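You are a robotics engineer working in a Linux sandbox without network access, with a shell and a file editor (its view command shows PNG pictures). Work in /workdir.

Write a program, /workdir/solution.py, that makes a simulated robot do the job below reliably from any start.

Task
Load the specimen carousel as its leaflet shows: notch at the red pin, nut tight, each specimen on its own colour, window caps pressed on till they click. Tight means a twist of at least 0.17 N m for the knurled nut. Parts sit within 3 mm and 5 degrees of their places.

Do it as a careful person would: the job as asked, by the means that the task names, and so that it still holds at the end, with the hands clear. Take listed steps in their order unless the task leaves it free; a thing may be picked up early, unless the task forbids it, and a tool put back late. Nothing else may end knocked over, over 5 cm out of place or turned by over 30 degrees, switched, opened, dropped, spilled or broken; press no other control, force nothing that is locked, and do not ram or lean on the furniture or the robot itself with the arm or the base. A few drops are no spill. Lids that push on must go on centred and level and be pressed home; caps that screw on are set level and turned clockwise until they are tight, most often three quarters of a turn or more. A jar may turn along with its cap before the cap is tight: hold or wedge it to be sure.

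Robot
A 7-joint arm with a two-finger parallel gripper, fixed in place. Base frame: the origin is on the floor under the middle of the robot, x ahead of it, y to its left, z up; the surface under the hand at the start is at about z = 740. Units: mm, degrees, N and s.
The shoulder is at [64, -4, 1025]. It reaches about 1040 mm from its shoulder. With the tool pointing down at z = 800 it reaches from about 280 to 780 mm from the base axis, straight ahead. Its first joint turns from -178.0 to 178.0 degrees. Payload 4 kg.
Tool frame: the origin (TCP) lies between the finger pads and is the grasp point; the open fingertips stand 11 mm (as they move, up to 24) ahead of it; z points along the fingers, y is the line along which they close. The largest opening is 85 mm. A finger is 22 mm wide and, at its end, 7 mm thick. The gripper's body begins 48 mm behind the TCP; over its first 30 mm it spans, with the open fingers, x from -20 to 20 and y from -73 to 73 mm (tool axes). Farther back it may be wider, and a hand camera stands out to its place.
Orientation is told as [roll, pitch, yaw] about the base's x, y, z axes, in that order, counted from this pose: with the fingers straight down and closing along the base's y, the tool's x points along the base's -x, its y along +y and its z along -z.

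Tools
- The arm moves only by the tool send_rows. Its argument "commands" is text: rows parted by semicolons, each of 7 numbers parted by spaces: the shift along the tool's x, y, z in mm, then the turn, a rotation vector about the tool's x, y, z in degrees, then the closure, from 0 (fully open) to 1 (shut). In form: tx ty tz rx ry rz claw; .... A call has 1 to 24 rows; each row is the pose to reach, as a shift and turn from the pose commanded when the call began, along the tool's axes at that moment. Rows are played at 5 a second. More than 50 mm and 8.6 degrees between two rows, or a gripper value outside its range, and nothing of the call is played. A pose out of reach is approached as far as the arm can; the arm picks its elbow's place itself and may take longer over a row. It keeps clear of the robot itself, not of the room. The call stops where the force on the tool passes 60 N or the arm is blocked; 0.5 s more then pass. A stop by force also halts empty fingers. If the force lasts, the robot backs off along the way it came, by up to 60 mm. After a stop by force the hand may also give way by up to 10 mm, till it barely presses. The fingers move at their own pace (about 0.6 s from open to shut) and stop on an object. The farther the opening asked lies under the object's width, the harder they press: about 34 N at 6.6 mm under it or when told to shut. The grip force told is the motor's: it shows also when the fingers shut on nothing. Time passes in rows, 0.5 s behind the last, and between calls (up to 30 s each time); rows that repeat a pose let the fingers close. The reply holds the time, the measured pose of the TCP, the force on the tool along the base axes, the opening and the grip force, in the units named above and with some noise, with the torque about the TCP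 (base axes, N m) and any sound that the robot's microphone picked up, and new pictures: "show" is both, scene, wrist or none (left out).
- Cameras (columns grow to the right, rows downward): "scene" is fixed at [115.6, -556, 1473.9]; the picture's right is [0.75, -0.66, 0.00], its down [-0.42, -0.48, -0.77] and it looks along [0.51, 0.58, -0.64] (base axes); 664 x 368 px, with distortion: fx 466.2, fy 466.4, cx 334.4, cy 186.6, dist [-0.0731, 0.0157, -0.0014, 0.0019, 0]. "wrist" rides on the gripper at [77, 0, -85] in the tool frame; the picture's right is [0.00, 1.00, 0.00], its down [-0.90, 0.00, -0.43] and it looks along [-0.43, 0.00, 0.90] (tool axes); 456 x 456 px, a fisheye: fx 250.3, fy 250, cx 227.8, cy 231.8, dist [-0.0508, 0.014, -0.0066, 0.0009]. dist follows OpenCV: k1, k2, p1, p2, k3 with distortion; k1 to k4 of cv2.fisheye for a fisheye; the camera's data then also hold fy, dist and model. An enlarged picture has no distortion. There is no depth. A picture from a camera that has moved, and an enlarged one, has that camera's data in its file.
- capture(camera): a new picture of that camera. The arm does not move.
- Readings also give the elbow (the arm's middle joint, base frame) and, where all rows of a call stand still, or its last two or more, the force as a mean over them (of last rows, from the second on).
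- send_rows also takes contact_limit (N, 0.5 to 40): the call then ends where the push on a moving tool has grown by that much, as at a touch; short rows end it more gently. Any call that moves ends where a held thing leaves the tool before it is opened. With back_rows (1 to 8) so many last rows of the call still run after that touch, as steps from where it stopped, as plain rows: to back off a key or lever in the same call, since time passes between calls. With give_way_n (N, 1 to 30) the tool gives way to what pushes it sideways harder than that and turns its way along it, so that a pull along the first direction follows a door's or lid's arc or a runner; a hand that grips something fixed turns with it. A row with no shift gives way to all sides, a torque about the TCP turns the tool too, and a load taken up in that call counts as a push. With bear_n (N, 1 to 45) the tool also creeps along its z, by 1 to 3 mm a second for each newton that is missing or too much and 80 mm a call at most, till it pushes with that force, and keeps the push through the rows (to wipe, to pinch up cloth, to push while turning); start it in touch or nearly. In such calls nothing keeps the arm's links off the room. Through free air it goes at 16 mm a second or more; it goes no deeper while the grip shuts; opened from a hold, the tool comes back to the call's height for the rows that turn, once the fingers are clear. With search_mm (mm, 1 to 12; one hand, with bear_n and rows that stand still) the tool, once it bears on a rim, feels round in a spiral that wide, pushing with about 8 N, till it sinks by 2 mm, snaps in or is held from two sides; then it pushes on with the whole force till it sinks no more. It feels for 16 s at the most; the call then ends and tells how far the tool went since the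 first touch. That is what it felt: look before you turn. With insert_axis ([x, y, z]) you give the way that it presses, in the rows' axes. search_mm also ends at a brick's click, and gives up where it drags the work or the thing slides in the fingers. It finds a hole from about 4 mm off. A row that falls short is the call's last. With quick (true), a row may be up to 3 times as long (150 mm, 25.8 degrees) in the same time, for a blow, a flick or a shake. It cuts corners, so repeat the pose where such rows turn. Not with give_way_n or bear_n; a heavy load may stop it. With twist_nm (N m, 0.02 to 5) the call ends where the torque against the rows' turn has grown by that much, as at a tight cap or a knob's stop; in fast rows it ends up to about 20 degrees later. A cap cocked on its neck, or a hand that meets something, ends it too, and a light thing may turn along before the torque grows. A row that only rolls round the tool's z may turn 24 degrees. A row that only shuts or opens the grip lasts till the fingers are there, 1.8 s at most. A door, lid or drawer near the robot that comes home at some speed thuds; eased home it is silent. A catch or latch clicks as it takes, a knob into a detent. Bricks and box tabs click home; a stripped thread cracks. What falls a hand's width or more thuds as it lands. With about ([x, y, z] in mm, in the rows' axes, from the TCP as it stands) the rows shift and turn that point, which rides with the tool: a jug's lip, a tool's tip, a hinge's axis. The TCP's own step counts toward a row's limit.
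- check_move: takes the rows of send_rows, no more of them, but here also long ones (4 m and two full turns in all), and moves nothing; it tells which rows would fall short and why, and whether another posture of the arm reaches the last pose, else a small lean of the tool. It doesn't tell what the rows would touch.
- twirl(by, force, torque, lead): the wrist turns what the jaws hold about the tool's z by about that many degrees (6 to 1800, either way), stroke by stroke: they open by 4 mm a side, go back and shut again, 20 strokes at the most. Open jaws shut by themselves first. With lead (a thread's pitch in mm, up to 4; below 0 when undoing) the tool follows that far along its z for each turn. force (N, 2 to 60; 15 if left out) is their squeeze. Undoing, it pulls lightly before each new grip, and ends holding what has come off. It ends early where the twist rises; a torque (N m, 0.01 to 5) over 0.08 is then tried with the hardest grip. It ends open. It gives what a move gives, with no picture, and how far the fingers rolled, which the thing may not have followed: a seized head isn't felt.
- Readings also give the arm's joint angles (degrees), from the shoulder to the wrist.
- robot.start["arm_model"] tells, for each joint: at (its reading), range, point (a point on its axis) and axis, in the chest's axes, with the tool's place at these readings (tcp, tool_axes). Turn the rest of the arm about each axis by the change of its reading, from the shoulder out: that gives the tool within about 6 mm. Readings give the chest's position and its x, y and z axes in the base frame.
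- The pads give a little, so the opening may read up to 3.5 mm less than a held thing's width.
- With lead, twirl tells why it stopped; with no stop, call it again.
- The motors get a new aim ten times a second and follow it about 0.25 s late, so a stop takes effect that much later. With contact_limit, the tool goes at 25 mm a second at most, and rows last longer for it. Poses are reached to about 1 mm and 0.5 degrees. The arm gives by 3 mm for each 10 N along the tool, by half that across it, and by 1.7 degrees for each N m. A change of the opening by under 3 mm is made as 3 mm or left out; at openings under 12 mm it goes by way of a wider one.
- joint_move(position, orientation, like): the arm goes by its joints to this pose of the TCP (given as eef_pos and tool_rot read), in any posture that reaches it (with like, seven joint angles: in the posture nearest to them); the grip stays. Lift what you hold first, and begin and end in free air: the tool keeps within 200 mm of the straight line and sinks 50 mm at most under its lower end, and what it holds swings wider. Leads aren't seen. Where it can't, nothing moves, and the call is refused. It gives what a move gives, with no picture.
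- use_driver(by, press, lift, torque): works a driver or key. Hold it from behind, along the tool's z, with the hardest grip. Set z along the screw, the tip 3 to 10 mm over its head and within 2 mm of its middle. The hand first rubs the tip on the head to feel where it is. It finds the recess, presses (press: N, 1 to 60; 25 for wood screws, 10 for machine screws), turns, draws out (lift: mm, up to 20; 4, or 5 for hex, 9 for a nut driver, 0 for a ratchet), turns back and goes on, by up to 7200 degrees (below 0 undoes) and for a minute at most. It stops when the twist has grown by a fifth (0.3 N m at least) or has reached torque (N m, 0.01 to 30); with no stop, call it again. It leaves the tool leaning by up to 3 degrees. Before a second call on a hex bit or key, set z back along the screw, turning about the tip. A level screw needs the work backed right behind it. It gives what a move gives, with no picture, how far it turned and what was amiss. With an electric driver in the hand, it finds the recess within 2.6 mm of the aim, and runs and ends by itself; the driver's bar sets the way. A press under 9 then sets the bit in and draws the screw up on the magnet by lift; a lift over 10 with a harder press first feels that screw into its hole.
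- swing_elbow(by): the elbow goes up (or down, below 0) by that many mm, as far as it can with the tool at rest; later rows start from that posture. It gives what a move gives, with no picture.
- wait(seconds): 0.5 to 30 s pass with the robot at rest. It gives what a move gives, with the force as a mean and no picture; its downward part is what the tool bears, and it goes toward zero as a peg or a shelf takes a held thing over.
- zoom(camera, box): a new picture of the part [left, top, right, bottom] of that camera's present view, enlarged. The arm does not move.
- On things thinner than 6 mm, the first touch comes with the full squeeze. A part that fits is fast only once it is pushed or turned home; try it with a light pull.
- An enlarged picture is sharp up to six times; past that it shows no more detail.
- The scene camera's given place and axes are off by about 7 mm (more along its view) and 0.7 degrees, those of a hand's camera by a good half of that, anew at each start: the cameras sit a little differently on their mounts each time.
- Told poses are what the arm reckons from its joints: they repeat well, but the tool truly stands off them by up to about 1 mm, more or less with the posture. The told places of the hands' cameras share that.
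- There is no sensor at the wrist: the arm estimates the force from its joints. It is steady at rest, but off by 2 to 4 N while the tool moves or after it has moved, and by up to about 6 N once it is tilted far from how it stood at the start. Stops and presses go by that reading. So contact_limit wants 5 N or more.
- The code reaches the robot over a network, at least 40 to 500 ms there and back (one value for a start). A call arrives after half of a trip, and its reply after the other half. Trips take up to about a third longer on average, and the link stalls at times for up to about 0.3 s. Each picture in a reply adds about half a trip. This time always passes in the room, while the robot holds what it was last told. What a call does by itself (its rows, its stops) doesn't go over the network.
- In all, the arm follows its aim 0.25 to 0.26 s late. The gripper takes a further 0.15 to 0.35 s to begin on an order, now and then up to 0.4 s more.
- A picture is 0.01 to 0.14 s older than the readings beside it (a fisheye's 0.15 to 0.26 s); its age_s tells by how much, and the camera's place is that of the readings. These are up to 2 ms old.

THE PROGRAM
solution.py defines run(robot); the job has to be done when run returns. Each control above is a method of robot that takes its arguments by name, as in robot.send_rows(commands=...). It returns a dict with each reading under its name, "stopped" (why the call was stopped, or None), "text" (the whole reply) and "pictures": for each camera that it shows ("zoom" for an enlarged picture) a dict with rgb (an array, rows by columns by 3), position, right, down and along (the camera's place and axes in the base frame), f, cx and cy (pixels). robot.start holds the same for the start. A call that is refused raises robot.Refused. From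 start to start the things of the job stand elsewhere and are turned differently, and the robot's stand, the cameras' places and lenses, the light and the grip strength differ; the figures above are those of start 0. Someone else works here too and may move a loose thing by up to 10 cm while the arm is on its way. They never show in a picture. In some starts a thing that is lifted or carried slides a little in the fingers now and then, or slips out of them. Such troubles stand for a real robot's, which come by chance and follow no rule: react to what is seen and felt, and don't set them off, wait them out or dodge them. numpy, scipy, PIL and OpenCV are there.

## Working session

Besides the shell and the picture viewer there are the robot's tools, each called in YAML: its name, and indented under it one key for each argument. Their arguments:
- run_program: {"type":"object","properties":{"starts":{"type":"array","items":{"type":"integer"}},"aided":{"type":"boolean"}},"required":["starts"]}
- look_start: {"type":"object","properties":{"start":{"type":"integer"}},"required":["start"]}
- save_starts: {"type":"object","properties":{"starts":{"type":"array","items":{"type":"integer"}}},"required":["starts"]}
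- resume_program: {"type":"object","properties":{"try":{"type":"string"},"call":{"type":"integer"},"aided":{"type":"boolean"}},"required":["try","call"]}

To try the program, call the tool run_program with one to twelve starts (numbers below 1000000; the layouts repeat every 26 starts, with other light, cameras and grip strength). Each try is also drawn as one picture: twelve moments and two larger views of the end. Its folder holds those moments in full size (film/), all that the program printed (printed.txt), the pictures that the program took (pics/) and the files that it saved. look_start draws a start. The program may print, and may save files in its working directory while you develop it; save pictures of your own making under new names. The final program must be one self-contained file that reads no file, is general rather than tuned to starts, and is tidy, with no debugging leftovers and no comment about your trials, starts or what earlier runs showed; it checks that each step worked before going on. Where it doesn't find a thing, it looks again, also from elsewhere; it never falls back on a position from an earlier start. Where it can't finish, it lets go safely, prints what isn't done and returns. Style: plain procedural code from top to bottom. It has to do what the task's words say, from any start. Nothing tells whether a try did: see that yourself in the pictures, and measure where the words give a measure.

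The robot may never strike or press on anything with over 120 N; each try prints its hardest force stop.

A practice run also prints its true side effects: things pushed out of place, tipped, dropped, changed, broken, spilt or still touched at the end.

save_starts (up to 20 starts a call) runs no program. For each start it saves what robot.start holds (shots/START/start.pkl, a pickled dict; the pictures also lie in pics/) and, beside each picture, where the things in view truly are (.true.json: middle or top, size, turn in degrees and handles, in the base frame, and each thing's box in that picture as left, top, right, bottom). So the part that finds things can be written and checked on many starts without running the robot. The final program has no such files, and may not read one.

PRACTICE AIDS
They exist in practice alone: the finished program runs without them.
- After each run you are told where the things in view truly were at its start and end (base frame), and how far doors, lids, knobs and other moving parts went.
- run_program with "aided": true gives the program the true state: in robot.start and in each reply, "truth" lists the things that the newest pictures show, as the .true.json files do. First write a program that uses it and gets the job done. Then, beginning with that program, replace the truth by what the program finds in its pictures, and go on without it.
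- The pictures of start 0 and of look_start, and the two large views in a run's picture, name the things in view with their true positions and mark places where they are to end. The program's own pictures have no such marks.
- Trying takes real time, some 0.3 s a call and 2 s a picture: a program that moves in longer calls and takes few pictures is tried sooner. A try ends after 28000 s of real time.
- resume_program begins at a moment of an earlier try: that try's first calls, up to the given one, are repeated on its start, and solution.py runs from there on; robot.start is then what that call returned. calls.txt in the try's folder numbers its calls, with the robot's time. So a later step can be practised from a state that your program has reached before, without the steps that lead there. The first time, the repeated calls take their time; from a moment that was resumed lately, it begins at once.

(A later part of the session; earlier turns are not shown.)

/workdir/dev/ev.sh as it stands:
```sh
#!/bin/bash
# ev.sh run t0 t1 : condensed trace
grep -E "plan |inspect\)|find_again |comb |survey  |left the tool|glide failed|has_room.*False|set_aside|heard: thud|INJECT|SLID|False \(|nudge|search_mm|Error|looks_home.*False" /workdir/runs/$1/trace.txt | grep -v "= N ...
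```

```bash
cd /workdir && cat src/h_plan.py src/i_seat.py
```

```text
# ---------------------------------------------------------------- choosing a grip

SPINS = np.array([yaw(angle) for angle in range(0, 360, 5)])
MARGINS, CRAMPED = (1, 2, 3, 4), np.array([np.inf, 6.0, 2.0, 0.6, 0.0])
PICK_GAPS, RELEASE_GAP = (4.5, 2.0), 2.5


def band_of(kind):
    return np.outer(np.arange(*kind.band, 0.5) + 0.25, UP)


def pad_contact(kind, hold):
    """How well the pads cover each point of a part's band."""
    x, _, z = inward(hold, band_of(kind)).T
    return np.clip(np.minimum(fingertip(kind.width) - z, 11 - np.abs(x)), 0, 4)


def holds_for(kind):
    """The ways in which the pads can take a part, as (cost, tool pose in the part's frame), the best first."""
    tip, holds = fingertip(kind.width), []
    for pitch in [0, 180] + [side * pitch for pitch in (10, 20, 30, 45, 60, 90, 120, 135, 155) for side in (-1, 1)]:
        axes = turn([0.0, pitch, 0.0]) @ FINGERS_DOWN
        for across in np.arange(-10.0, 10.5, 2.5):
            for depth in (-5, -3, -1, 0, 1, 2, 3, 5, 7):
                hold = (np.mean(kind.band) * UP - axes @ [across, 0, tip - depth], axes)
                contact = pad_contact(kind, hold).sum() / 8
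                corner = outward(hold, [[-11, 0, tip], [11, 0, tip]])[:, 2].min()
                if contact > 1.4 and (kind is not PLATE or corner > 11.4):
                    weakness = max(10 - contact, 0) * 0.7 + 8 * (contact < 3)
                    holds.append((weakness + abs(across) / 4 + abs(depth) / 50, hold))
    return sorted(holds, key=lambda entry: entry[0])


def setbacks(s, tools):
    """A surcharge on each of a stack of tool poses for every grip like it that has failed."""
    return sum(3.0 * (np.linalg.norm(tools[0] - at, axis=1) < 5) * (np.abs(tools[1][..., 1] @ axes[:, 1]) > 0.93)
               for at, axes in s.failed)


def grip_costs(s, maps, cloud, pose, hold, per_degree, limit):
    """What it costs to hold a part at a pose, for each spin about its axis; infinite from `limit` on."""
    turns = pose[1] @ SPINS
    tools = (pose[0] + turns @ hold[0], turns @ hold[1])
    lean, skew = angle_between(tools[1][..., 2], -UP), np.abs(angle_between(tools[1][..., 1], UP) - 90)
    costs = np.where((lean < 62) & (skew < 12), lean * per_degree + skew / 2, np.inf)
    if costs.min() < limit:
        costs += np.maximum(strain(s, tools), strain(s, raised(tools, 45.0))) + setbacks(s, tools)
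    for points in (cloud[cloud[:, 2] > 5], cloud):
        live = costs < limit
        cramped = CRAMPED[(headroom(s, maps, points, (tools[0][live], tools[1][live])) > 0).sum(axis=0)]
        costs[live] += cramped if points is cloud else np.where(costs[live] + cramped < limit, 0, np.inf)
    return np.where(costs < limit, costs, np.inf)


def make_goal(pose, entry=0.0, cost=0.0, drop=0.0, final=False):
    """A place for a part: it sinks in there by `entry`, and is let go `drop` above where it comes to rest."""
    return SimpleNamespace(pose=raised(pose, drop), entry=entry - drop if entry else 0.0, cost=cost + drop / 2,
                           drop=drop, final=final)


def margin_maps(s, part):
    heights = relief(s, all_but(s, part))
    return np.array([grown(heights, margin) for margin in MARGINS])


def finger_sweep(kind, gap):
    return np.vstack([hand_points(kind.width), hand_points(kind.width + 2 * gap)])


def direct_move(s, part, pose, goals):
    """The cheapest way to take a part from a pose to one of the goals: (cost, hold, its pose there, goal)."""
    kind, best = part.kind, (60.0, None, None, None)
    maps, picking, releasing = margin_maps(s, part), finger_sweep(kind, part.gap), finger_sweep(kind, RELEASE_GAP)
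    for own, hold in holds_for(kind):
        limit = best[0] - own - min(goal.cost for goal in goals)
        if limit <= 0:
            break
        taking = own + grip_costs(s, maps, picking, pose, hold, 1 / 15, limit)
        square = np.allclose(hold[0][:2], 0) and np.allclose(hold[1], FINGERS_DOWN)
        for goal in goals:
            limit = best[0] - taking.min() - goal.cost
            if limit > 0 and (square or not (goal.final and kind is NUT)):
                leaving = grip_costs(s, maps, releasing, goal.pose, hold, 1 / 6 if goal.entry else 1 / 15, limit)
                i, j = [(taking + leaving).argmin()] * 2 if kind is PLATE else [taking.argmin(), leaving.argmin()]
                if taking[i] + leaving[j] + goal.cost < best[0]:
                    best = (taking[i] + leaving[j] + goal.cost, chain((np.zeros(3), SPINS[i]), hold),
                            (goal.pose[0], goal.pose[1] @ SPINS[j] @ SPINS[i].T), goal)
    return best


def resting_places(s, part, lying):
    """Free places, as (pose, entry), where a part can be set down upright or on its side for a better grip."""
    kind = part.kind

    def room(point):
        return min([distance_to(other, point) - other.kind.radius for other in all_but(s, part)] + [90.0])

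    def roomiest(places, z):
        return max((outward(s.board, [x, y, z]) for x, y in places), key=room)

    near = roomiest([(-215, y) for y in (0, 60, -60, 120, -120, 180, -180)], -BOARD_THICK)
    far = roomiest([(x, y) for x in (20, 60, -20) for y in (200, 240, 160)], 0.0)
    if lying:
        ways = [(near, 100), (near, -100), (far, 180), (far, 140)]
        return [(pose_about(kind, at + kind.radius * UP, yaw(bearing(at - s.shoulder) + side) @ turn([0, 90.0, 0])), 0)
                for at, side in ways if room(at) > kind.radius + 15]
    if kind is STUB:
        holders = [roomiest(HOLDERS[:3], HOLDER_SEAT), roomiest(HOLDERS[3:], HOLDER_SEAT)]
        return [((at, np.eye(3)), kind.entry) for at in holders if room(at) > 15]
    return [((at, s.stand[1]), 0) for at in (near, far) if room(at) > kind.radius + 10]


def next_move(s, part, pose, seat, stops=2):
    """The first move of the cheapest way to a seat, with at most that many changes of grip on the way."""
    best = direct_move(s, part, pose, [make_goal(seat, part.kind.entry, final=True)])
    if best[0] < 11.0 or not stops:
        return best
    goals = []
    for lying in (False, True)[:1 + (stops == 2 and tilt_of(pose) > 50)]:
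        for place, entry in resting_places(s, part, lying):
            cost = 4.0 + next_move(s, part, place, seat, int(lying))[0]
            goals += [make_goal(place, entry, cost, drop) for drop in ((0, 4, 8, 11) if lying else (0, 3))]
    return min([best, direct_move(s, part, pose, goals)], key=lambda move: move[0]) if goals else best


def set_down(s, kind, at, axes):
    """The pose of a part that is turned this way and just touches the board or table at a place."""
    pose = pose_about(kind, at, axes)
    return raised(pose, -height_over_floor(s, kind, pose))


def clearing_move(s, part):
    """A move that only brings a part, as it lies, to a free place."""
    places = [pose[0] for pose, _ in resting_places(s, part, True) if distance_to(part, pose[0]) > 40]
    goals = [make_goal(set_down(s, part.kind, at, yaw(spin) @ part.pose[1]), drop=drop)
             for at in places[::2] for spin in (0, 90, 180, 270) for drop in (0, 4)]
    return direct_move(s, part, part.pose, goals) if goals else (np.inf, None, None, None)


def drag_stroke(s, part):
    """A pose with the shut fingertips on a part's top, and the way from there to open ground. None without room."""
    heights, body = relief(s, all_but(s, part)), np.vstack(part_solids(part.kind, part.pose))
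    top = body[body[:, 2] > body[:, 2].max() - 0.5].mean(axis=0)
    clutter = cv2.GaussianBlur(np.clip(heights - inward(s.board, body)[:, 2].min() - 2, 0, 20), (0, 0), 15)

    def hindrance(way):
        path = stacked([(part.pose[0] + length * way, part.pose[1]) for length in (0, 4, 8, 12, 16)])
        gaps = np.minimum(headroom(s, heights, part.kind.filling, path), 0)
        return under(clutter, inward(s.board, top + 25 * way)) + (gaps[0] - gaps.min()) + way @ unit(top - s.shoulder)

    grips = [(top - axes @ [x, y, fingertip(0.0)], axes) for heading in range(0, 360, 15) for lean in (0, 20, -20, 40)
             for axes in [tool_axes(heading, lean)] for x in (-8, 0, 8) for y in (-4, 0, 4)]
    tools, hand = stacked(grips), hand_points(0.0)
    costs = strain(s, raised(tools, 30.0)) + angle_between(tools[1][..., 2], -UP) / 10 + setbacks(s, tools)
    for way in sorted([slanted(heading, 90) for heading in range(0, 360, 15)], key=hindrance):
        rooms = [headroom(s, grown(heights, 1), hand, (tools[0] + length * way, tools[1])) for length in (0, 10, 20, 30)]
        total = np.where(np.min(rooms, axis=0) > -0.6, costs, np.inf) + (tools[0] - top) @ way / 4
        if np.isfinite(total.min()):
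            return grips[total.argmin()], way
    return None


# ---------------------------------------------------------------- the carousel

def make_seats(kind, places, z, colours):
    return [SimpleNamespace(kind=kind, at=np.array([x, y, z]), colour=colour, part=None, fast=kind.name not in FASTENED)
            for (x, y), colour in zip(places, colours)]


def read_seats(s, views):
    """The seats on the plate, with the colours that are painted round them."""
    def colours(kind, places, radius):
        rings = [ring_pixels(s, views, chain(s.carousel, ([x, y, 0], np.eye(3))), radius, 4.7) for x, y in places]
        return linear_sum_assignment([np.percentile(paint_gaps(rgb * s.gain, kind.colours), 35, axis=0)
                                      for rgb in rings])[1]

    return (make_seats(NUT, [(0, 0)], NUT_SEAT, [0])
            + make_seats(MOUNT, WELLS, WELL_SEAT, colours(MOUNT, WELLS, 17.3))
            + make_seats(CAP, WELLS, WELL_SEAT, range(3))
            + make_seats(STUB, SOCKETS, SOCKET_SEAT, colours(STUB, SOCKETS, 7.5)))


def seat_pose(s, seat):
    return outward(s.carousel, seat.at), s.carousel[1]


def occupy(s, seat, part):
    seat.part, part.seated, part.pose = part, True, seat_pose(s, seat)


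def vacate(seat):
    part, seat.part = seat.part, None
    part.seated = False
    return part


def seated_tubes(s):
    return [(x + dx, y + dy, radius, bore, bottom + dz, top + dz) for seat in s.seats if seat.part
            for dx, dy, dz in [seat.at] for x, y, radius, bore, bottom, top in seat.kind.tubes]


def measure_carousel(s, views):
    """Follow the plate and all that is seated on it: the stand has some play on the board."""
    level = raised(s.carousel, s.stand[0][2] + PLATE_SEAT - s.carousel[0][2])
    s.carousel = fit(s, make_shape(seated_tubes(s), NOTCH, 2.0), level, views, [1, 1, 0.03, 0, 0, 1], (9, 6, 4, 4))
    for seat in s.seats:
        if seat.part:
            occupy(s, seat, seat.part)


def is_home(s, seat, pose):
    """Whether a part at this pose sits in the seat."""
    home = raised(s.stand, PLATE_SEAT) if seat.kind is PLATE else seat_pose(s, seat)
    return (np.linalg.norm(middle_of(seat.kind, pose) - middle_of(seat.kind, home)) < 2.0 and tilt_of(pose) < 4.5
            and (seat.kind is not PLATE or angle_between(pose[1][:, 0], home[1][:, 0]) < 3.5))


def looks_home(s, seat, views):
    """Whether the pictures show a part in a seat that isn't yet counted as filled."""
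    pose = fit(s, seat.kind.shape, seat_pose(s, seat), views, [1, 1, 2, 1, 1, 1], (9, 6, 4, 4))
    return match(s, seat.kind.shape, pose, views)[1] > 0.65 and is_home(s, seat, pose)


def view_carousel(s):
    ahead = bearing(s.board[1][:, 0])
    return look_from(s, outward(s.carousel, 15 * UP), 78, [(ahead - 90, 28), (ahead, 10), (ahead + 90, 28)], 195)


def view_seat(s, seat):
    if seat.kind is PLATE or seat.kind is NUT:
        return view_carousel(s)
    heading = bearing(s.tool[1][:, 0])
    return look_from(s, middle_of(seat.kind, seat_pose(s, seat)), 40, [(heading - 55, 26), (heading + 55, 26)])
```

```bash
cd /workdir && cat src/j_hand.py src/k_main.py
```

```text
# ---------------------------------------------------------------- handling parts

def descend(s, pose, start, end, step, limit):
    """Go straight down from `start` to `end` mm over a pose. False if the tool touched something first."""
    heights = np.linspace(start, end, int((start - end) / step) + 2)[1:]
    return play(s, [raised(pose, height) for height in heights], contact_limit=limit)


def rise(s, by):
    rows = [within_reach(s, pose) for pose in between(s, s.aim, raised(s.aim, by), 12.0)]
    for _ in range(2):
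        if glide(s, rows + rows[-1:]) or s.held:
            break
        rows = rows[-1:]


def release(s):
    move_fingers(s, s.held.kind.width + 2 * RELEASE_GAP)
    s.held = None


def pose_in_hand(s):
    return chain(s.tool, inverse(s.held.hold))


def still_held(s):
    """Whether the part is in the fingers. If it has slipped out, it is noted as being where that was felt."""
    if s.held and not grips(s, s.held.kind):
        s.held.pose, s.held = pose_in_hand(s), None
    return bool(s.held)


def pick(s, part, hold):
    """Take a last look at a part, grip it and lift it. True if it is in the hand."""
    kind = part.kind
    set_opening(s, kind.width + 2 * part.gap)
    if not travel(s, raised(chain(part.pose, hold), 32)):
        s.failed.append(chain(part.pose, hold))
        return False
    views = [look(s, middle_of(kind, part.pose), kind.radius + 16)]
    seen = fit(s, kind.shape, part.pose, views, [3, 3, 0.05, 0, 0, 3], span=6)
    if match(s, kind.shape, seen, views)[1] < 0.6 or not is_near(seen, part.pose, 3.0):
        s.failed.append(chain(part.pose, hold))
        return False
    grip = chain(seen, hold)
    free = descend(s, grip, 32, 12, 5, 10)
    s.aim = s.tool
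    if free and descend(s, grip, 12, 0, 3, 8):
        move_fingers(s, 0.0)
        if grips(s, kind):
            part.hold = chain(hold, (inward(grip, s.tool[0]) * [1, 0, 1], np.eye(3)))
            s.held = part
        else:
            move_fingers(s, kind.width + 2 * part.gap)
    if not s.held:
        s.failed.append(grip)
    rise(s, 30)
    return still_held(s)


def measure_hold(s):
    """Look how the part sits in the fingers by now. Gives the picture, with the part masked, and whether it slid.

    One picture tells little along the line of sight, so a part counts as having slid only where that shows plainly.
    """
    kind, expected, axes = s.held.kind, pose_in_hand(s), s.tool[1]
    middle = middle_of(kind, expected)
    pivot = outward(expected, np.average(band_of(kind), axis=0, weights=pad_contact(kind, s.held.hold) + 1e-6))
    views = [look(s, middle, max(42, kind.radius))]
    wobble = [1.5 * (kind is STUB), 1.0 if kind is PLATE else 0.1, 2]
    straight = fit(s, kind.shape, expected, views, [3, 0.6, 3] + wobble, span=9, axes=axes)
    tries = [fit(s, kind.shape, nudged(expected, pivot, [0 * UP, pitch * axes[:, 1]]), views, [3, 0.6, 3, 2, 6, 2],
                 span=9, axes=axes) for pitch in (0, -15, 15, -30, 30)]
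    askew = max(tries, key=lambda pose: merit(*match(s, kind.shape, pose, views)))
    turned = match(s, kind.shape, askew, views)[1] > match(s, kind.shape, straight, views)[1] + 0.08
    sight, shift = unit(middle - eye(s, views[0])[0]), straight[0] - expected[0]
    sunk = (shift - (shift @ sight) * sight)[2] < -0.9 or shift @ sight > 6.5
    if turned:
        seen = (askew[0] + (pivot - outward(askew, inward(expected, pivot))) @ sight * sight, askew[1])
    else:
        seen = fit(s, kind.shape, expected, views, ([0.05, 0.6, 6] if sunk else [0.7, 0.6, 0.05]) + wobble,
                   span=9 if sunk else 4, axes=axes)
    s.held.hold = chain(inverse(seen), s.tool)
    return hide(s, views[0], finger_solids(views[0]) + part_solids(kind, seen)), turned or sunk


def insert(s, pose, goal):
    """Lower the held part to a pose, feeling for the opening if it catches. True if it went in."""
    tool = chain(pose, s.held.hold)
    if not glide(s, [raised(tool, goal.entry + 7)] + [raised(tool, goal.entry + 3)] * 2):
        return False
    if descend(s, tool, goal.entry + 3, 0.0 if goal.drop else -2.5, 1.5, 7):
        glide(s, [raised(s.aim, s.tool[0][2] - s.aim[0][2])])
    if goal.entry and grips(s, s.held.kind) and s.tool[0][2] - tool[0][2] > 2.0 + (s.held.kind is CAP):
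        play(s, [s.aim] * 8, bear_n=14, search_mm=4, insert_axis=(-UP @ s.aim[1]).round(4).tolist())
        s.aim = s.tool
        if not s.reply["stopped"]:
            glide(s, [raised(s.aim, 0.45 * max(s.reply["force"][2], 0.0))])
    off = s.tool[0] - tool[0]
    return off[2] < (max(0.5 * goal.entry, 2.5) if goal.entry else 5.0) and np.linalg.norm(off[:2]) < 5.5


def has_room(s, tool):
    """Whether the hand, with its fingers on the held part, fits in at a pose."""
    hand = hand_points(s.held.kind.width + RELEASE_GAP)
    return headroom(s, relief(s, all_but(s, s.held)), hand, stacked([tool]))[0] > -2.0


def best_spin(s, pose):
    """The pose of a round part, turned about its axis so that the hand has most room. None if it has none."""
    maps, hand = margin_maps(s, s.held), finger_sweep(s.held.kind, RELEASE_GAP / 2)
    costs = grip_costs(s, maps, hand, pose, s.held.hold, 1 / 6, 60.0)
    return (pose[0], pose[1] @ SPINS[costs.argmin()]) if np.isfinite(costs.min()) else None


def put(s, pose, goal):
    """Carry the held part to a goal and set it in there. True if it is there, still gripped."""
    for _ in range(4):
        if not pose or not travel(s, raised(chain(pose, s.held.hold), goal.entry + 12)):
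            break
        view, slid = measure_hold(s)
        if goal.final and s.held.kind is not PLATE:
            on_plate = inward(s.carousel, pose[0])
            measure_carousel(s, [view])
            pose = (outward(s.carousel, on_plate), pose[1])
        if slid and goal.final and s.held.kind is NUT:
            break
        if not has_room(s, chain(pose, s.held.hold)):
            pose = s.held.kind is not PLATE and best_spin(s, pose)
        elif insert(s, pose, goal) or not still_held(s):
            return still_held(s)
        else:
            rise(s, goal.entry + 12)
    return False


def set_aside(s):
    """Put the held part down, just as it hangs, where there is room, and let go."""
    part = s.held
    for (at, _), _ in resting_places(s, part, True):
        if still_held(s):
            pose = set_down(s, part.kind, at, pose_in_hand(s)[1])
            drop = max(0.0, pose[0][2] + 2 - outward(chain(pose, part.hold), hand_points(s.opening))[:, 2].min())
            if put(s, raised(pose, drop), make_goal(pose, drop=drop)):
                break
    if still_held(s):
        part.pose = pose_in_hand(s)
        release(s)
        rise(s, 30)


def drag(s, tool, way):
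    """Set the shut fingertips lightly on what is under them and draw it along."""
    set_opening(s, 0.0)
    s.failed.append(tool)
    if travel(s, raised(tool, 15)):
        descend(s, tool, 15, -6, 1.5, 5)
        play(s, [(s.aim[0] - 2.0 * UP + length * way, s.aim[1]) for length in range(0, 31, 3)], contact_limit=20)
        s.aim = s.tool
        rise(s, 30)


def tighten(s):
    """Run the nut down its thread. True once it resists the full twist without turning further."""
    for _ in range(8):
        read(s, s.robot.twirl(by=1800, force=15, torque=TIGHT, lead=1.0))
        s.aim = s.tool
        if "twist" in (s.reply["stopped"] or "") and abs(s.reply["fingers rolled"]) < 45:
            return True
        if s.opening < NUT.width - 4:
            break
    return False


def clicked(s):
    """Whether a click was heard since this was last asked."""
    heard, s.heard = s.heard, []
    return any(word in line for line in heard for word in ("snap", "click"))


def press(s, seat):
    """Push a cap home with both fingertips on its rim. True if it clicks."""
    at = seat_pose(s, seat)[0]
    tool = min([(at + (CAP.height + fingertip(22.0)) * UP, tool_axes(bearing(at - s.carousel[0]) + side))
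                for side in (0, 180)], key=lambda pose: strain(s, pose))
    set_opening(s, 22.0)
    for force in (30, 45, 45):
        if travel(s, raised(tool, 12)):
            descend(s, tool, 12, -3, 2, 6)
            play(s, [s.aim] * 10, bear_n=force)
            s.aim = s.tool
            rise(s, 45)
            if clicked(s):
                return True
    return False


# ---------------------------------------------------------------- the job

def find_again(s, part, sure=False):
    """Find a part anew, first below where it was last known. Unless that is `sure`, all else is looked at too."""
    s.parts = all_but(s, part)
    found = add_part(s, [part.kind], landing(s, part.kind, middle_of(part.kind, part.pose)))
    if not (found and sure):
        take_stock(s, survey(s, SURVEYS[0]))
        search(s, part.kind)


def carry(s, part, seat, hold, pose, goal):
    """One move of a part, to its seat or to a resting place, with a look at how it went."""
    s.heard = []
    placed = pick(s, part, hold) and put(s, pose, goal)
    if placed:
        part.pose = raised(pose, -goal.drop)
        if goal.final and part.kind.name in FASTENED:
            seat.fast = tighten(s) if part.kind is NUT else clicked(s)
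        release(s)
        rise(s, 30)
    elif still_held(s):
        set_aside(s)
    if not (placed and goal.final and confirm(s, part, seat)):
        find_again(s, part, placed and not goal.final)


def confirm(s, part, seat):
    """Finish a part's seating and check it. True if it sits home."""
    part.pose = seat_pose(s, seat)
    if part.kind is NUT:
        withdraw(s)
    if part.kind is CAP and not seat.fast:
        seat.fast = press(s, seat)
    views = view_seat(s, seat)
    if not looks_home(s, seat, views):
        return False
    occupy(s, seat, part)
    measure_carousel(s, views)
    if part.kind is PLATE:
        s.seats = [seat] + read_seats(s, views)
    return True


def pairings(s, kind):
    """The loose parts of a kind, each with the open seat of its colour; those on the stand first, then upright ones."""
    parts = [part for part in s.parts if part.kind is kind and not part.seated]
    seats = [seat for seat in s.seats if seat.kind is kind and not seat.part]
    gaps = [[part.tones[seat.colour] + distance_to(part, seat_pose(s, seat)[0]) / 1e4 for seat in seats] for part in parts]
    pairs = [(parts[i], seats[j]) for i, j in zip(*linear_sum_assignment(gaps))] if parts else []
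    return sorted(pairs, key=lambda pair: (distance_to(pair[0], s.stand[0]) > 62, tilt_of(pair[0].pose) > 8, pair[1].colour))


def free_up(s, part, seat):
    """Get a part out of a place from which there is no way to its seat. False if it can't be reached."""
    _, hold, pose, goal = clearing_move(s, part)
    stroke = None if goal else drag_stroke(s, part)
    if goal:
        carry(s, part, seat, hold, pose, goal)
    elif stroke:
        drag(s, *stroke)
        find_again(s, part, True)
    return bool(goal or stroke)


def advance(s, kind):
    """Make one move toward having the parts of a kind seated. False if there is none to make."""
    if not pairings(s, kind):
        search(s, kind)
    for part, seat in pairings(s, kind):
        if is_home(s, seat, part.pose) and confirm(s, part, seat):
            return True
        for gap in PICK_GAPS:
            part.gap = gap
            _, hold, pose, goal = next_move(s, part, part.pose, raised(seat_pose(s, seat), THREAD * (kind is NUT)))
            if goal:
                carry(s, part, seat, hold, pose, goal)
                return True
    return any(free_up(s, part, seat) for part, seat in pairings(s, kind))


def fill(s, kind):
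    """Bring all parts of a kind to their seats. True if they are there."""
    for _ in range(10 + 4 * len(kind.colours)):
        if all(seat.part for seat in s.seats if seat.kind is kind) or not advance(s, kind):
            break
    return all(seat.part for seat in s.seats if seat.kind is kind)


def final_check(s):
    """Look at the loaded carousel, and take up again what doesn't sit home. True if all does."""
    views = view_carousel(s)
    measure_carousel(s, views)
    for seat in [seat for seat in s.seats if seat.kind is CAP or seat.kind is STUB]:
        part = vacate(seat)
        if looks_home(s, seat, views):
            occupy(s, seat, part)
        else:
            find_again(s, part)
    return all(seat.part for seat in s.seats)


def load_carousel(s):
    """Do the leaflet's steps in their order. Gives what isn't done."""
    views = find_stand(s)
    if not views:
        return ["the stand was not found, so nothing is loaded"]
    s.carousel = raised(s.stand, PLATE_SEAT)
    s.seats = make_seats(PLATE, [(0, 0)], 0.0, [0])
    take_stock(s, views)
    for kind in KINDS:
        search(s, kind)
    for _ in range(3):
        for kind in KINDS:
            if not fill(s, kind):
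                return [f"a {kind.name} is not in its seat, and the steps after it are left out"]
        if final_check(s):
            return [f"a {seat.kind.name} is not fast" for seat in s.seats if not seat.fast]
    return ["not all parts sit home"]


def run(robot):
    s = SimpleNamespace(robot=robot, heard=[], claw=0.0, held=None, parts=[], seats=[], failed=[])
    read(s, robot.start)
    s.aim, s.wrist = s.tool, make_view(s, robot.start["pictures"]["wrist"])
    measure_arm(s)
    try:
        undone = load_carousel(s)
    except robot.Refused as refusal:
        undone = [f"the robot refused a move ({refusal}), and the rest is left out"]
        s.aim = s.tool
        if s.held:
            set_aside(s)
    withdraw(s)
    print("Not done: " + "; ".join(undone) if undone else "The carousel is loaded.")
```

```bash
cd /workdir && dev/ev.sh 015_start30 100 700; echo; dev/ev.sh 015_start30 980 1100; echo; dev/ev.sh 015_start30 1700 1900; echo; dev/ev.sh 015_start28 1080 1200; grep -c swing_elbow runs/015_*/calls.txt
```

```text
 100.4 = <stub brown 0.22 b[ 5.2 -108.8 0. ] tilt 0.0@140 err[-0. -0.6 -0. ] ttilt 0> (inspect) 
 108.2 = <cap brass 0.08 b[ 119.5 -128.7 -0. ] tilt 0.0@-118 err[ 0.2 -0.7 -0. ] ttilt 0> (inspect) 
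 115.9 = <cap brass 0.07 b[ 117.8 -245.7 -0. ] tilt 0.0@-107 err[ 0.3 -0.8 -0. ] ttilt 0> (inspect) 
 123.2 = <stub purple 0.17 b[ -66.4 -253. 0. ] tilt 0.0@50 err[ 0.1 -0.6 -0. ] ttilt 0> (inspect) 
 131.2 = <stub orange 0.20 b[-146.4 -281.3 -12. ] tilt 0.0@132 err[-0. -0.7 -0. ] ttilt 0> (inspect) 
 139.7 = <stub white 0.10 b[-127.5 -318.5 -12. ] tilt 0.0@80 err[-0.2 0. -0. ] ttilt 0> (inspect) 
 147.5 = <cap brass 0.11 b[ 86.8 -328.6 -12. ] tilt 0.0@28 err[ 0.1 -0.6 -0. ] ttilt 0> (inspect) 
 156.6 = <stub yellow 0.16 b[ -21.3 -349.9 -12. ] tilt 0.0@-76 err[-0.1 -0.6 -0. ] ttilt 0> (inspect) 
 165.2 = <mount black 0.13 b[-125. 129.8 -0. ] tilt 0.0@66 err[ 0.4 -0.7 -0. ] ttilt 0> (inspect) 
 165.2 plan 2.2 goal(final=True entry=31.0 drop=0.0 b[-0.9 0.3 28. ] tilt 0.0@-85) pitch 0 inhand [ 0. 0. 20.8] j [14. 63. 0. 50. -0. 68. 1.] [-5. 51. 0. 71. -0. 58. -5.]
 180.2 INJECT b[17.9 71. 71.2] tilt 0.3@107
 184.6 = False (put) 
 184.6 find_again <plate steel 0.11 b[17.7 71.1 95.3] tilt 0.3@107 err[-10. -10.6 79.8] ttilt 2> False
 192.3 survey
 260.6 survey
 351.4 comb
 389.3 = <plate steel 0.10 b[28.2 80.8 15.2] tilt 1.5@-29 err[ 0.7 -1.2 -0.3] ttilt 2> (inspect) 4cpu
 389.3 plan 2.5 goal(final=True entry=31.0 drop=0.0 b[-0.9 0.3 28. ] tilt 0.0@-85) pitch 0 inhand [ 0. 0. 20.8] j [ 2. 56. 0. 61. -1. 64. -27.] [ -5. 51. 0. 71. -0. 58. -20.]
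 408.0 INJECT b[ 6.5 21.2 73.6] tilt 0.8@-32
 412.6 = False (put) 
 412.6 find_again <plate steel 0.10 b[ 6.4 20.8 97.3] tilt 0.3@-25 err[ -0.5 -37. 67.8] ttilt 30> False
 420.9 survey
 518.8 survey
 573.9 = <nut brass 0.05 b[ 17.6 141.7 0. ] tilt 0.0@-134 err[ 0. -0.2 0. ] ttilt 0> (inspect) 
 589.6 comb
 642.4 = <plate steel 0.10 b[14.6 66. 15.3] tilt 14.2@79 err[ 0.3 -0.3 0.5] ttilt 14> (inspect) 14cpu
 642.4 plan 3.7 goal(final=True entry=31.0 drop=0.0 b[-0.9 0.3 28. ] tilt 0.0@-85) pitch 0 inhand [ 0. 0. 20.8] j [ 9. 57. 0. 61. 15. 67. 65.] [-5. 51. 0. 71. -0. 58. 75.]
 699.2 plan 0.5 goal(final=True entry=3.0 drop=0.0 b[-1.2 0.1 56.1] tilt 0.0@-80) pitch 0 inhand [ 0. 0. 16.7] j [ 8. 57. 0. 66. -0. 58. 2.] [-5. 49. 0. 70. -0. 61. 0.]

 987.4 plan 2.8 goal(final=True entry=5.5 drop=0.0 b[18.7 34.5 33.1] tilt 0.0@-61) pitch 0 inhand [ 0. 0. 23.6] j [ 3. 57. 0. 64. 0. 59. 27.] [-2. 53. 0. 66. -0. 61. 7.]
 1020.7 plan 2.8 goal(final=True entry=5.5 drop=0.0 b[ 19. -35.2 33.1] tilt 0.0@-77) pitch 0 inhand [ 0. 0. 23.6] j [ 16. 41. 0. 104. -0. 35. -11.] [ -8. 54. 0. 64. -0. 62. -22.]
 1025.6 = False (pick) 
 1025.6 find_again <mount green 0.14 b[-152.8 177.8 -12. ] tilt 0.0@-161 err[-27.4 47.3 -12. ] ttilt 0> False
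 1033.7 survey
 1064.3 = <mount green 0.13 b[-222.8 159.1 -12. ] tilt 0.0@164 err[ 0.7 -0.1 -0. ] ttilt 0> (inspect) 
 1064.3 plan 2.8 goal(final=True entry=5.5 drop=0.0 b[ 19. -35.2 33.1] tilt 0.0@-77) pitch 0 inhand [ 0. 0. 23.6] j [ 16. 36. 0. 118. 0. 26. -1.] [ -8. 54. 0. 64. -0. 62. -22.]
 1076.9 #410 send_rows {} p [566.0, -141.4, 816.7] F [-0.7, 2.1, -1.5] open 0.0 q [-23, 44, -12, 87, 11, 50, -6] stopped in row 14: the held thing left the tool
 1080.4 glide failed #410 ([672.8 -86.5 834.9] lean 0) ([ 566. -141.4 816.7] lean 0) [-23.1, 44.0, -12.1, 87.4, 10.6, 49.7, -6.1] stopped in row 14: the held thing left the tool
 1080.4 = False (put) 
 1080.4 find_again <mount green 0.13 b[-87.6 -90.5 32.4] tilt 0.3@-104 err[ 21.2 -39.1 32.4] ttilt 0> False
 1087.7 survey

 1721.4 plan 60.0 None
 1721.4 plan 60.0 None
 1776.0 find_again <stub white 0.21 b[ 28.7 202.1 18. ] tilt 180.0@-123 err[ 1.3 -0.7 0. ] ttilt 179> True
 1792.3 = <stub white 0.14 b[ 28.3 201.5 18. ] tilt 180.0@109 err[ 0.8 -1.3 -0. ] ttilt 179> (inspect) 
 1792.3 plan 53.3 goal(final=False entry=0.0 drop=11 b[-214.6 -9. 5.4] tilt 90.0@92) pitch 120 inhand [-10. -0. 22.] j [ 13. 58. 0. 122. 2. -60. 0.] [-30. 46. 0. 107. -34. 50. -30.]
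 1837.1 find_again <stub white 0.14 b[-214.6 -9. -5.6] tilt 90.0@92 err[ 1.1 -2.3 0.3] ttilt 90> True
 1859.3 = <stub white 0.08 b[-215.3 -7.4 -5.7] tilt 90.0@92 err[ 0.5 -0.7 0.3] ttilt 90> (inspect) 
 1859.3 plan 30.4 goal(final=True entry=7.0 drop=0.0 b[-14. 45.7 34.1] tilt 0.0@-28) pitch 45 inhand [ 5. 0. 23.] j [ 27. 51. 0. 113. 53. 53. 18.] [ 23. 60. 0. 71. 45. 72. -131.]

 1093.0 plan 4.3 goal(final=True entry=7.0 drop=0.0 b[-35.1 34.1 34.1] tilt 0.0@-163) pitch 0 inhand [ 0. 0. 22.] j [ 9. 56. 0. 66. 0. 58. 36.] [ 4. 46. 0. 79. -0. 54. 52.]
 1111.7 #474 send_rows {'bear_n': 14, 'search_mm': 4, 'insert_axis': [-0.0035, 0.0105, 0.9999]} p [617.2, 33.0, 820.4] F [1.3, -0.4, 1.8] open 12.9 q [-20, 54, -43, 81, 38, 59, 25] the tool went since the first
 1131.9 looks_home seat(stub brown) [v478 v480] -> False 
 1131.9 = False (confirm) 
 1131.9 find_again <stub brown 0.18 b[-34.8 33.2 34. ] tilt 0.0@-163 err[ 0.9 0.7 -0. ] ttilt 0> False
 1138.4 = <stub brown 0.15 b[-36.2 32.8 34.4] tilt 0.4@66 err[-0.5 0.3 0.4] ttilt 0> (inspect) 
 1138.4 survey
 1169.7 = <stub brown 0.15 b[-36.5 32.7 34. ] tilt 0.5@26 err[-0.7 0.2 0. ] ttilt 0> (inspect) 
 1178.5 plan 4.2 goal(final=True entry=7.0 drop=0.0 b[-35.1 -34.6 34. ] tilt 0.0@-159) pitch 0 inhand [ 0. 0. 22.] j [-31. 43. 0. 98. 0. 39. 1.] [ -4. 46. 0. 79. -0. 54. -56.]
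 1197.4 INJECT b[-37.8 -39.2 57.6] tilt 0.3@-131
runs/015_start28/calls.txt:1
runs/015_start30/calls.txt:3
runs/015_start34/calls.txt:3
runs/015_start37/calls.txt:0
```

```bash
cd /workdir && cat dev/dbg.py dev/inject.py; ls runs | tail -30; df -h /workdir | tail -1; nproc; free -g
```

```text
# ================= debugging (not part of the final program)
import pickle as _pk, time as _time, traceback as _tb
_D = SimpleNamespace(f=None, depth=0, s=None, views=[], truth={}, events=[], last_share=None)
np.set_printoptions(precision=1, suppress=True, linewidth=250)
def _log(*a):
    t = _D.s.reply["t"] if _D.s is not None and hasattr(_D.s, "reply") else 0
    print(f"{t:7.1f} " + "  " * _D.depth + " ".join(str(x) for x in a), file=_D.f, flush=True)
def _pose(p):
    s = _D.s
    return f"b{inward(s.board, p[0])} tilt {tilt_of(p):.1f}@{bearing(p[1][:,2]):.0f}"
def _show(x):
    if isinstance(x, SimpleNamespace):
        if hasattr(x, "robot"): return ""
        if hasattr(x, "band"): return x.name
        if hasattr(x, "tones"): return f"<{x.kind.name} {x.kind.colours[int(np.argmin(x.tones))]} {min(x.tones):.2f} {_pose(x.pose)}{_terr(x.kind, x.pose)}>"
        if hasattr(x, "colour"): return f"seat({x.kind.name} {x.kind.colours[x.colour]})"
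        if hasattr(x, "final"): return f"goal(final={x.final} entry={x.entry} drop={x.drop} {_pose(x.pose)})"
        if hasattr(x, "at"): return f"spot(r{x.radius:.0f} {inward(_D.s.board, x.at)[:2].round()})"
        if hasattr(x, "rgb"): return f"v{getattr(x, 'n', '?')}"
        return "ns"
    if isinstance(x, tuple) and len(x) == 2 and np.shape(x[1]) == (3, 3): return f"({np.array(x[0])} lean {angle_between(x[1][:,2], -UP):.0f})"
    if isinstance(x, (list, tuple)): return "[" + " ".join(_show(y) for y in x[:16]) + "]"
    if isinstance(x, (float, np.floating)): return f"{x:.2f}"
    return "array" if isinstance(x, np.ndarray) and x.size > 9 else str(x)
_NAMES = {'mount': 'polished mount', 'nut': 'knurled nut', 'stub': 'tall stub', 'cap': 'window cap', 'plate': 'carousel plate'}
def _terr(kind, pose):
    T = [t for t in _D.truth if t['name'] == _NAMES[kind.name]]
    if not T: return ""
    m = middle_of(kind, pose); t = min(T, key=lambda t: np.linalg.norm(m - t['centre']))
    return f" err{m - t['centre']} ttilt {t['tilt']}"
def _wrap(name, pre=True, event=None):
    f = globals()[name]
    def g(*a, **k):
        if a and hasattr(a[0], "robot"): _D.s = a[0]
        args = " ".join(_show(x) for x in a)
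        if pre: _log(name, args)
        _D.depth += 1; t0 = _time.process_time()
        try: r = f(*a, **k)
        finally: _D.depth -= 1
        _log("=" if pre else name + " " + args + " ->", _show(r), f"({name})" if pre else "", f"{_time.process_time()-t0:.0f}cpu" if _time.process_time()-t0 > 3 else "")
        if event and event(r): _D.events.append(f"{_D.s.reply['t']:.0f}:{name}({' '.join(x.kind.name for x in a if hasattr(x,'kind')) or (_D.s.held.kind.name if _D.s.held else '')})")
        return r
    globals()[name] = g
_no = lambda r: not r
for _n in "find_stand take_stock inspect carry measure_hold final_check".split(): _wrap(_n)
for _n in "pick put insert tighten press confirm".split(): _wrap(_n, event=_no)
for _n in "find_again set_aside drag best_spin free_up".split(): _wrap(_n, event=lambda r: True)
_wrap("survey"); _wrap("comb"); _wrap("has_room", False, _no); _wrap("looks_home", False, _no); _wrap("swing_to", False, _no); _wrap("read_seats", False)
_fs = find_spots
def find_spots(s, views, known):
    r = _fs(s, views, known); _log("spots", " ".join(_show(x) for x in r[:30])); return r
_nm = next_move
def next_move(s, part, pose, seat, stops=2):
    r = _nm(s, part, pose, seat, stops)
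    if stops == 2:
        _log("plan", f"{r[0]:.1f}", _show(r[3]), *([] if r[3] is None else ["pitch", round(angle_between(r[1][1][:, 2], -UP)), "inhand", inward(r[1], np.mean(part.kind.band) * UP), "j", posture(s, chain(pose, r[1])).round(), posture(s, chain(r[2], r[1])).round()]))
    return r
_match = match
def match(s, shape, pose, views, reach=4):
    r = _match(s, shape, pose, views, reach)
    import sys
    if sys._getframe(1).f_code.co_name not in ("recognise", "<lambda>", "measure_hold"): _log(f"match {r[0]:.0f} {r[1]:.2f}", _pose(pose), _show(views))
    return r
_mh = measure_hold
def measure_hold(s):
    h = s.held.hold; k = s.held.kind; before = inward(s.tool, middle_of(k, pose_in_hand(s))); p0 = pose_in_hand(s)
    r, slid = _mh(s)
    p1 = pose_in_hand(s); hid = r.hidden; hide(s, r, []); sh = _match(s, k.shape, p1, [r])[1]; r.hidden = hid
    r.copy.held = (k.name, p0, p1)
    _log("hold shift", (inward(s.tool, middle_of(k, p1)) - before).round(2).tolist(), "turn", turn_of(p1[1] @ p0[1].T) @ s.tool[1], f"share {sh:.2f}", _terr(k, p1), "SLID" * bool(slid))
    if slid: _D.events.append(f"{s.reply['t']:.0f}:slid({k.name})")
    return r, slid
_mc = measure_carousel
def measure_carousel(s, views):
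    p = s.carousel; _mc(s, views)
    _log("carousel shift", (s.carousel[0] - p[0]).round(2).tolist(), f"yaw {turn_of(s.carousel[1] @ p[1].T)[2]:.2f}", "at", inward(s.stand, s.carousel[0]), "share %.0f %.2f" % _match(s, make_shape(seated_tubes(s), NOTCH, 2.0), s.carousel, views))
_zb = zoom_box
def zoom_box(s, middle, half):
    v = _zb(s, middle, half); v.n = _D.n - 1; c = SimpleNamespace(**vars(v)); c.hidden = None; c.rgb = cv2.imencode(".png", v.rgb)[1]; v.copy = c; _D.views.append(c); return v
class _Rb:
    def __init__(self, r): self.r = r; self.start = r.start; self.Refused = r.Refused
    def __getattr__(self, k):
        f = getattr(self.r, k)
        def g(**kw):
            r = f(**kw); _D.n += 1
            if r.get("truth"): _D.truth = r["truth"]
            keys = ("t:", "eef_pos", "tool_rot", "force:", "ft_torque", "opening", "finger_force", "joint angles", "elbow", "chest", "joints allow", "mean force", "truth")
            extra = " | ".join(l for l in r["text"].split("\n") if not l.startswith(keys))
            opts = {a: b for a, b in kw.items() if a != "commands"}
            if k != "zoom" and (opts or extra or r.get("stopped")) and "eef_pos" in r:
                _log(f"#{_D.n-1}", k, opts if k != "joint_move" else "", "p", r["eef_pos"], "F", r["force"], "open", r["opening"], "q", np.round(r["joint angles"]).astype(int).tolist(), extra[:260].replace("; the commanded pose now lies on the row's line, as far along as the tool got", "").replace("the force on the tool changed by as much as was asked", "touch"))
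            if "heard" in extra and "snap" not in extra or r.get("stopped") and "as much as was asked" not in r["stopped"] and k != "twirl" and "search_mm" not in kw: _D.events.append(f"{r['t']:.0f}:{extra[:70]}")
            if "search_mm" in kw: _D.events.append(f"{r['t']:.0f}:search({_D.s.held.kind.name})")
            return r
        return g
_glide = glide
def glide(s, poses):
    r = _glide(s, poses)
    if not r: _log("glide failed", f"#{_D.n-1}", _show(poses[-1]), _show(s.tool), s.reply["joint angles"], s.reply["stopped"])
    return r
_run = run
def run(robot):
    _D.f = open("trace.txt", "w"); _D.n = 2; _D.events = []; _D.views = []; _D.depth = 0
    try: _run(_Rb(robot))
    except Exception: print(_tb.format_exc()[-900:]); _log(_tb.format_exc())
    s = _D.s
    print(f"t={s.reply['t']:.0f}", "; ".join(_D.events).replace("stopped in row", "row").replace("; the commanded pose is", "").replace("the held thing left the tool", "left")[:900])
    _pk.dump(dict(views=_D.views, **{k: getattr(s, k, None) for k in ("mount", "board", "stand", "gain", "leaflets", "carousel")}), open("log.pkl", "wb"))

# ---- practice only: drop parts near the carousel on purpose to exercise the recovery
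_travel = travel
_I = SimpleNamespace(rng=None, count=0)
_CHANCE = {"plate": 0.7, "nut": 0.4, "mount": 0.25, "cap": 0.25, "stub": 0.35}
def travel(s, goal):
    if _I.rng is None: _I.rng = np.random.default_rng(int(abs(s.robot.start["pictures"]["wrist"]["rgb"].sum())))
    far = lambda p: np.linalg.norm((p[0] - s.stand[0])[:2])
    if s.held and far(goal) < 70 and far(s.aim) > 70 and _I.rng.random() < _CHANCE[s.held.kind.name] and _I.count < 7:
        if s.held.kind is PLATE: _CHANCE['plate'] /= 2
        _I.count += 1
        rows = route(s, goal)
        fine = [r for a, b in zip([s.aim] + rows, rows) for r in between(s, a, b, 6.0)]
        k = _I.rng.choice([i for i, r in enumerate(fine) if far(r) < (140 if s.held.kind is PLATE else 95)])
        j = min(range(len(rows)), key=lambda i: np.linalg.norm(rows[i][0] - fine[k][0]))
        glide(s, rows[:j] + [fine[k]] * 2)
        _log("INJECT", _pose(pose_in_hand(s))); _D.events.append(f"{s.reply['t']:.0f}:INJECT({s.held.kind.name} R{far(s.tool):.0f})")
        move_fingers(s, s.held.kind.width + 8); glide(s, [raised(s.aim, 12), raised(s.aim, 24)]); move_fingers(s, 0.0)
        return False
    return _travel(s, goal)
007_start0
008_start0
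008_start1
008_start12
008_start3
008_start5
008_start6
008_start7
008_start9
009_start1
009_start10
009_start11
009_start5
010_start5
011_start0
011_start12
011_start3
011_start6
011_start7
011_start9
012_start2
012_start35
012_start4
012_start8
013_start35
014_start35
015_start28
015_start30
015_start34
015_start37
/dev/vda        252G  3.3G   78G   5% /
2
               total        used        free      shared  buff/cache   available
Mem:               3           0           3           0           0           3
Swap:              0           0           0
```

```bash
cd /workdir && cp -r src dev/src_015 && awk 'length > 120 {print FILENAME": "FNR": "length}' src/*.py; grep -n "swing_elbow" runs/015_start3[04]/trace.txt | cut -c1-260; grep -B3 "swing_elbow" runs/015_start30/trace.txt | cut -c1-220 | head -20
```

```text
src/b_kit.py: 70: 123
src/c_map.py: 56: 123
src/e_fit.py: 30: 127
src/f_find.py: 54: 121
src/f_find.py: 61: 123
src/f_find.py: 152: 121
src/g_look.py: 107: 121
src/h_plan.py: 156: 121
src/k_main.py: 50: 123
src/k_main.py: 52: 125
runs/015_start30/trace.txt:82:  341.6     #169 swing_elbow {'by': 300} p [638.9, -1.3, 889.8] F [-0.4, 1.5, 0.7] open 85.2 q [12, 45, 8, 70, 10, 67, -70] out of reach, approached as far as the arm can: row 1
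runs/015_start30/trace.txt:501: 1557.4       #635 swing_elbow {'by': 300} p [628.3, 3.9, 865.9] F [-0.8, 0.2, 1.7] open 0.0 q [-3, 44, -6, 74, 5, 61, 98] out of reach, approached as far as the arm can: row 1
runs/015_start30/trace.txt:625: 1845.1       #755 swing_elbow {'by': 300} p [408.0, -47.7, 822.9] F [-0.9, 0.7, 0.1] open 85.2 q [-3, 29, -11, 123, 35, 36, -7] out of reach, approached as far as the arm can: row 1
runs/015_start34/trace.txt:108:  360.8       #183 swing_elbow {'by': 300} p [461.6, 1.0, 984.8] F [-0.5, 0.2, -0.1] open 85.1 q [35, 11, 42, 110, -10, 53, 11] out of reach, approached as far as the arm can: row 1
runs/015_start34/trace.txt:336:  954.1       #388 swing_elbow {'by': 300} p [386.9, 18.9, 816.1] F [-1.3, 0.6, 1.4] open 85.1 q [-6, 35, -24, 115, 28, 50, 38] out of reach, approached as far as the arm can: row 1
runs/015_start34/trace.txt:380: 1037.9       #423 swing_elbow {'by': 300} p [611.9, 0.9, 849.6] F [-1.2, -0.1, 1.1] open 38.3 q [-6, 44, -10, 80, 9, 57, 38] out of reach, approached as far as the arm can: row 1
  327.8       inspect  [nut] [669.3 -15.9 761. ]
  333.3       = None (inspect) 
  333.3     = None (take_stock) 10cpu
  341.6     #169 swing_elbow {'by': 300} p [638.9, -1.3, 889.8] F [-0.4, 1.5, 0.7] open 85.2 q [12, 45, 8, 70, 10, 67, -70] out of reach, approached as far as the arm can: row 1
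--
 1557.4   = False (put) 
 1557.4   find_again  <stub white 0.10 b[-23.6  47.1  79.4] tilt 0.1@-78 err[30.6 -4.7 79.4] ttilt 180> False
 1557.4     inspect  [stub] [629.6  -3.7 794. ]
 1557.4       #635 swing_elbow {'by': 300} p [628.3, 3.9, 865.9] F [-0.8, 0.2, 1.7] open 0.0 q [-3, 44, -6, 74, 5, 61, 98] out of reach, approached as far as the arm can: row 1
--
 1834.1   = True (put) 
 1837.1   find_again  <stub white 0.14 b[-214.6   -9.    -5.6] tilt 90.0@92 err[ 1.1 -2.3  0.3] ttilt 90> True
 1837.1     inspect  [stub] [438.1 -50.3 746.3]
 1845.1       #755 swing_elbow {'by': 300} p [408.0, -47.7, 822.9] F [-0.9, 0.7, 0.1] open 85.2 q [-3, 29, -11, 123, 35, 36, -7] out of reach, approached as far as the arm can: row 1
```

```bash
cd /workdir && awk '$1>=184 && $1<=392' runs/015_start30/trace.txt | cut -c1-330 | sed -e 's/  */ /g' | head -60; cat dev/lib.py
```

```text
 184.6 = False (put) 
 184.6 find_again <plate steel 0.11 b[17.7 71.1 95.3] tilt 0.3@107 err[-10. -10.6 79.8] ttilt 2> False
 184.6 inspect [plate] [671. 20.4 762.5]
 192.3 = None (inspect) 6cpu
 192.3 survey [[-130 0] [-130 250] [70 250] [70 0] [70 -250] [-130 -250]]
 219.0 = [v94 v96 v98 v100 v102 v104] (survey) 
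 219.0 take_stock [v94 v96 v98 v100 v102 v104]
 219.0 spots spot(r45 [ 36. 102.]) spot(r19 [ 119. -245.]) spot(r18 [ 120. -126.]) spot(r17 [ 87. -328.]) spot(r14 [-76. 255.]) spot(r12 [-125. 128.]) spot(r12 [-152. 179.]) spot(r7 [ 5. -107.]) spot(r7 [ -21. -349.]) spot(r6 [-146. -281.]) spot(r6 [ -64. -253.]) spot(r6 [ 84. -78.]) spot(r6 [-127. -318.]) spot(r4 [-
 219.0 inspect [nut] [660.2 52.1 760. ]
 228.6 = None (inspect) 
 228.6 inspect [plate] [689. 51.1 761. ]
 236.1 = None (inspect) 7cpu
 236.1 inspect [nut] [708.1 2.5 761. ]
 249.1 = None (inspect) 
 249.1 inspect [nut] [647.2 -2.4 761. ]
 254.9 = None (inspect) 
 254.9 inspect [nut] [669. -14.8 761. ]
 260.6 = None (inspect) 
 260.6 = None (take_stock) 10cpu
 260.6 survey [[-60 -135] [-60 135] [60 135] [60 400] [-200 400] [-260 135] [-260 -135] [-200 -400] [60 -400] [60 -135]]
 295.3 = [v126 v128 v130 v132 v134 v136 v138 v140 v142 v144] (survey) 
 295.3 take_stock [v126 v128 v130 v132 v134 v136 v138 v140 v142 v144]
 295.3 spots spot(r46 [ 29. 105.]) spot(r19 [ 121. -128.]) spot(r19 [ 116. -246.]) spot(r17 [ 87. -327.]) spot(r15 [-128. 130.]) spot(r14 [-78. 257.]) spot(r13 [-154. 177.]) spot(r8 [-145. -280.]) spot(r7 [ 83. -82.]) spot(r7 [-129. -318.]) spot(r7 [ -21. -350.]) spot(r7 [ -69. -252.]) spot(r6 [76. 39.]) spot(r6 [ 6.
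 295.3 inspect [plate] [682.7 53.9 761. ]
 305.0 = None (inspect) 6cpu
 305.0 inspect [nut] [645.8 -0.3 761. ]
 316.3 = None (inspect) 
 316.3 inspect [nut] [729.6 -11.8 761. ]
 322.2 = None (inspect) 
 322.2 inspect [nut] [700.8 -13.8 761. ]
 327.8 = None (inspect) 
 327.8 inspect [nut] [669.3 -15.9 761. ]
 333.3 = None (inspect) 
 333.3 = None (take_stock) 10cpu
 341.6 #169 swing_elbow {'by': 300} p [638.9, -1.3, 889.8] F [-0.4, 1.5, 0.7] open 85.2 q [12, 45, 8, 70, 10, 67, -70] out of reach, approached as far as the arm can: row 1
 351.4 comb plate array [v166 v168 v172]
 351.4 inspect [plate] [681.8 29.9 777.9]
 389.3 = <plate steel 0.10 b[28.2 80.8 15.2] tilt 1.5@-29 err[ 0.7 -1.2 -0.3] ttilt 2> (inspect) 4cpu
 389.3 = None (comb) 758cpu
 389.3 = None (find_again) 786cpu
 389.3 = None (carry) 786cpu
 389.3 plan 2.5 goal(final=True entry=31.0 drop=0.0 b[-0.9 0.3 28. ] tilt 0.0@-85) pitch 0 inhand [ 0. 0. 20.8] j [ 2. 56. 0. 61. -1. 64. -27.] [ -5. 51. 0. 71. -0. 58. -20.]
 389.3 carry <plate steel 0.10 b[28.2 80.8 15.2] tilt 1.5@-29 err[ 0.7 -1.2 -0.3] ttilt 2> seat(plate steel) ([ 0. 0. 35.8] lean 0) ([652.2 -50.4 780. ] lean 180) goal(final=True entry=31.0 drop=0.0 b[-0.9 0.3 28. ] tilt 0.0@-85)
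 389.3 pick <plate steel 0.10 b[28.2 80.8 15.2] tilt 1.5@-29 err[ 0.7 -1.2 -0.3] ttilt 2> ([ 0. 0. 35.8] lean 0)
import glob,pickle,json,sys,time
for _f in sorted(glob.glob('/workdir/src/*.py')): exec(compile(open(_f).read(),_f,'exec'))
def fake(start):
    s=SimpleNamespace(robot=SimpleNamespace(start=start),heard=[],seats=[],failed=[],held=None,parts=[],mount=(np.zeros(3),np.eye(3)))
    read(s,start); measure_arm(s); s.wrist=make_view(s,start['pictures']['wrist']); return s
def load8(st):
    d=pickle.load(open(f'/workdir/runs/008_start{st}/log.pkl','rb'))
    s=fake(pickle.load(open(f'/workdir/shots/{st}/start.pkl','rb')))
    for _,v,_ in d['log']: v.smooth=v.maps=None; hide(s,v,finger_solids(v))
    return s,d
def overlay(s,v,items,size=300,text=''):
    k=size/v.rgb.shape[0]; im=cv2.resize(v.rgb,None,fx=k,fy=k,interpolation=cv2.INTER_AREA if k<1 else cv2.INTER_CUBIC)[:,:,::-1].copy()
    for shape,pose in items:
        for x,y in np.round((outline(s,v,shape,pose)[1]+.5)*k-.5).astype(int): im[y,x]=(255,255,0)
    cv2.putText(im,text,(3,14),0,0.45,(0,255,255),1)
    return im
def montage(ims,out,cols=6):
    ims=list(ims)
    while len(ims)%cols: ims.append(ims[0]*0)
    cv2.imwrite('/workdir/pics/'+out+'.png',np.vstack([np.hstack(ims[i:i+cols]) for i in range(0,len(ims),cols)]))
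np.set_printoptions(precision=2,suppress=True,linewidth=160)

def load(run):
    d=pickle.load(open(f'/workdir/runs/{run}/log.pkl','rb'))
    s=fake(pickle.load(open(f'/workdir/shots/0/start.pkl','rb')))
    s.views={}
    for k,x in d.items():
        if k!='views': setattr(s,k,x)
    for v in d['views']:
        v.rgb=cv2.imdecode(v.rgb,1); hide(s,v,finger_solids(v)); s.views[v.n]=v
    return s
def mkpart(kind,pose,seated=False): return SimpleNamespace(kind=kind,pose=pose,tones=np.zeros(len(kind.colours)),hold=None,gap=4.5,seated=seated)
def seat_all(s,upto):
    s.seats=make_seats(PLATE,[(0,0)],0.0,[0])+make_seats(NUT,[(0,0)],NUT_SEAT,[0])+make_seats(MOUNT,WELLS,WELL_SEAT,range(3))+make_seats(CAP,WELLS,WELL_SEAT,range(3))+make_seats(STUB,SOCKETS,SOCKET_SEAT,range(6))
    s.parts=[]
    for i,seat in enumerate(s.seats):
        if i in upto:
            p=mkpart(seat.kind,None); s.parts.append(p); occupy(s,seat,p)
```

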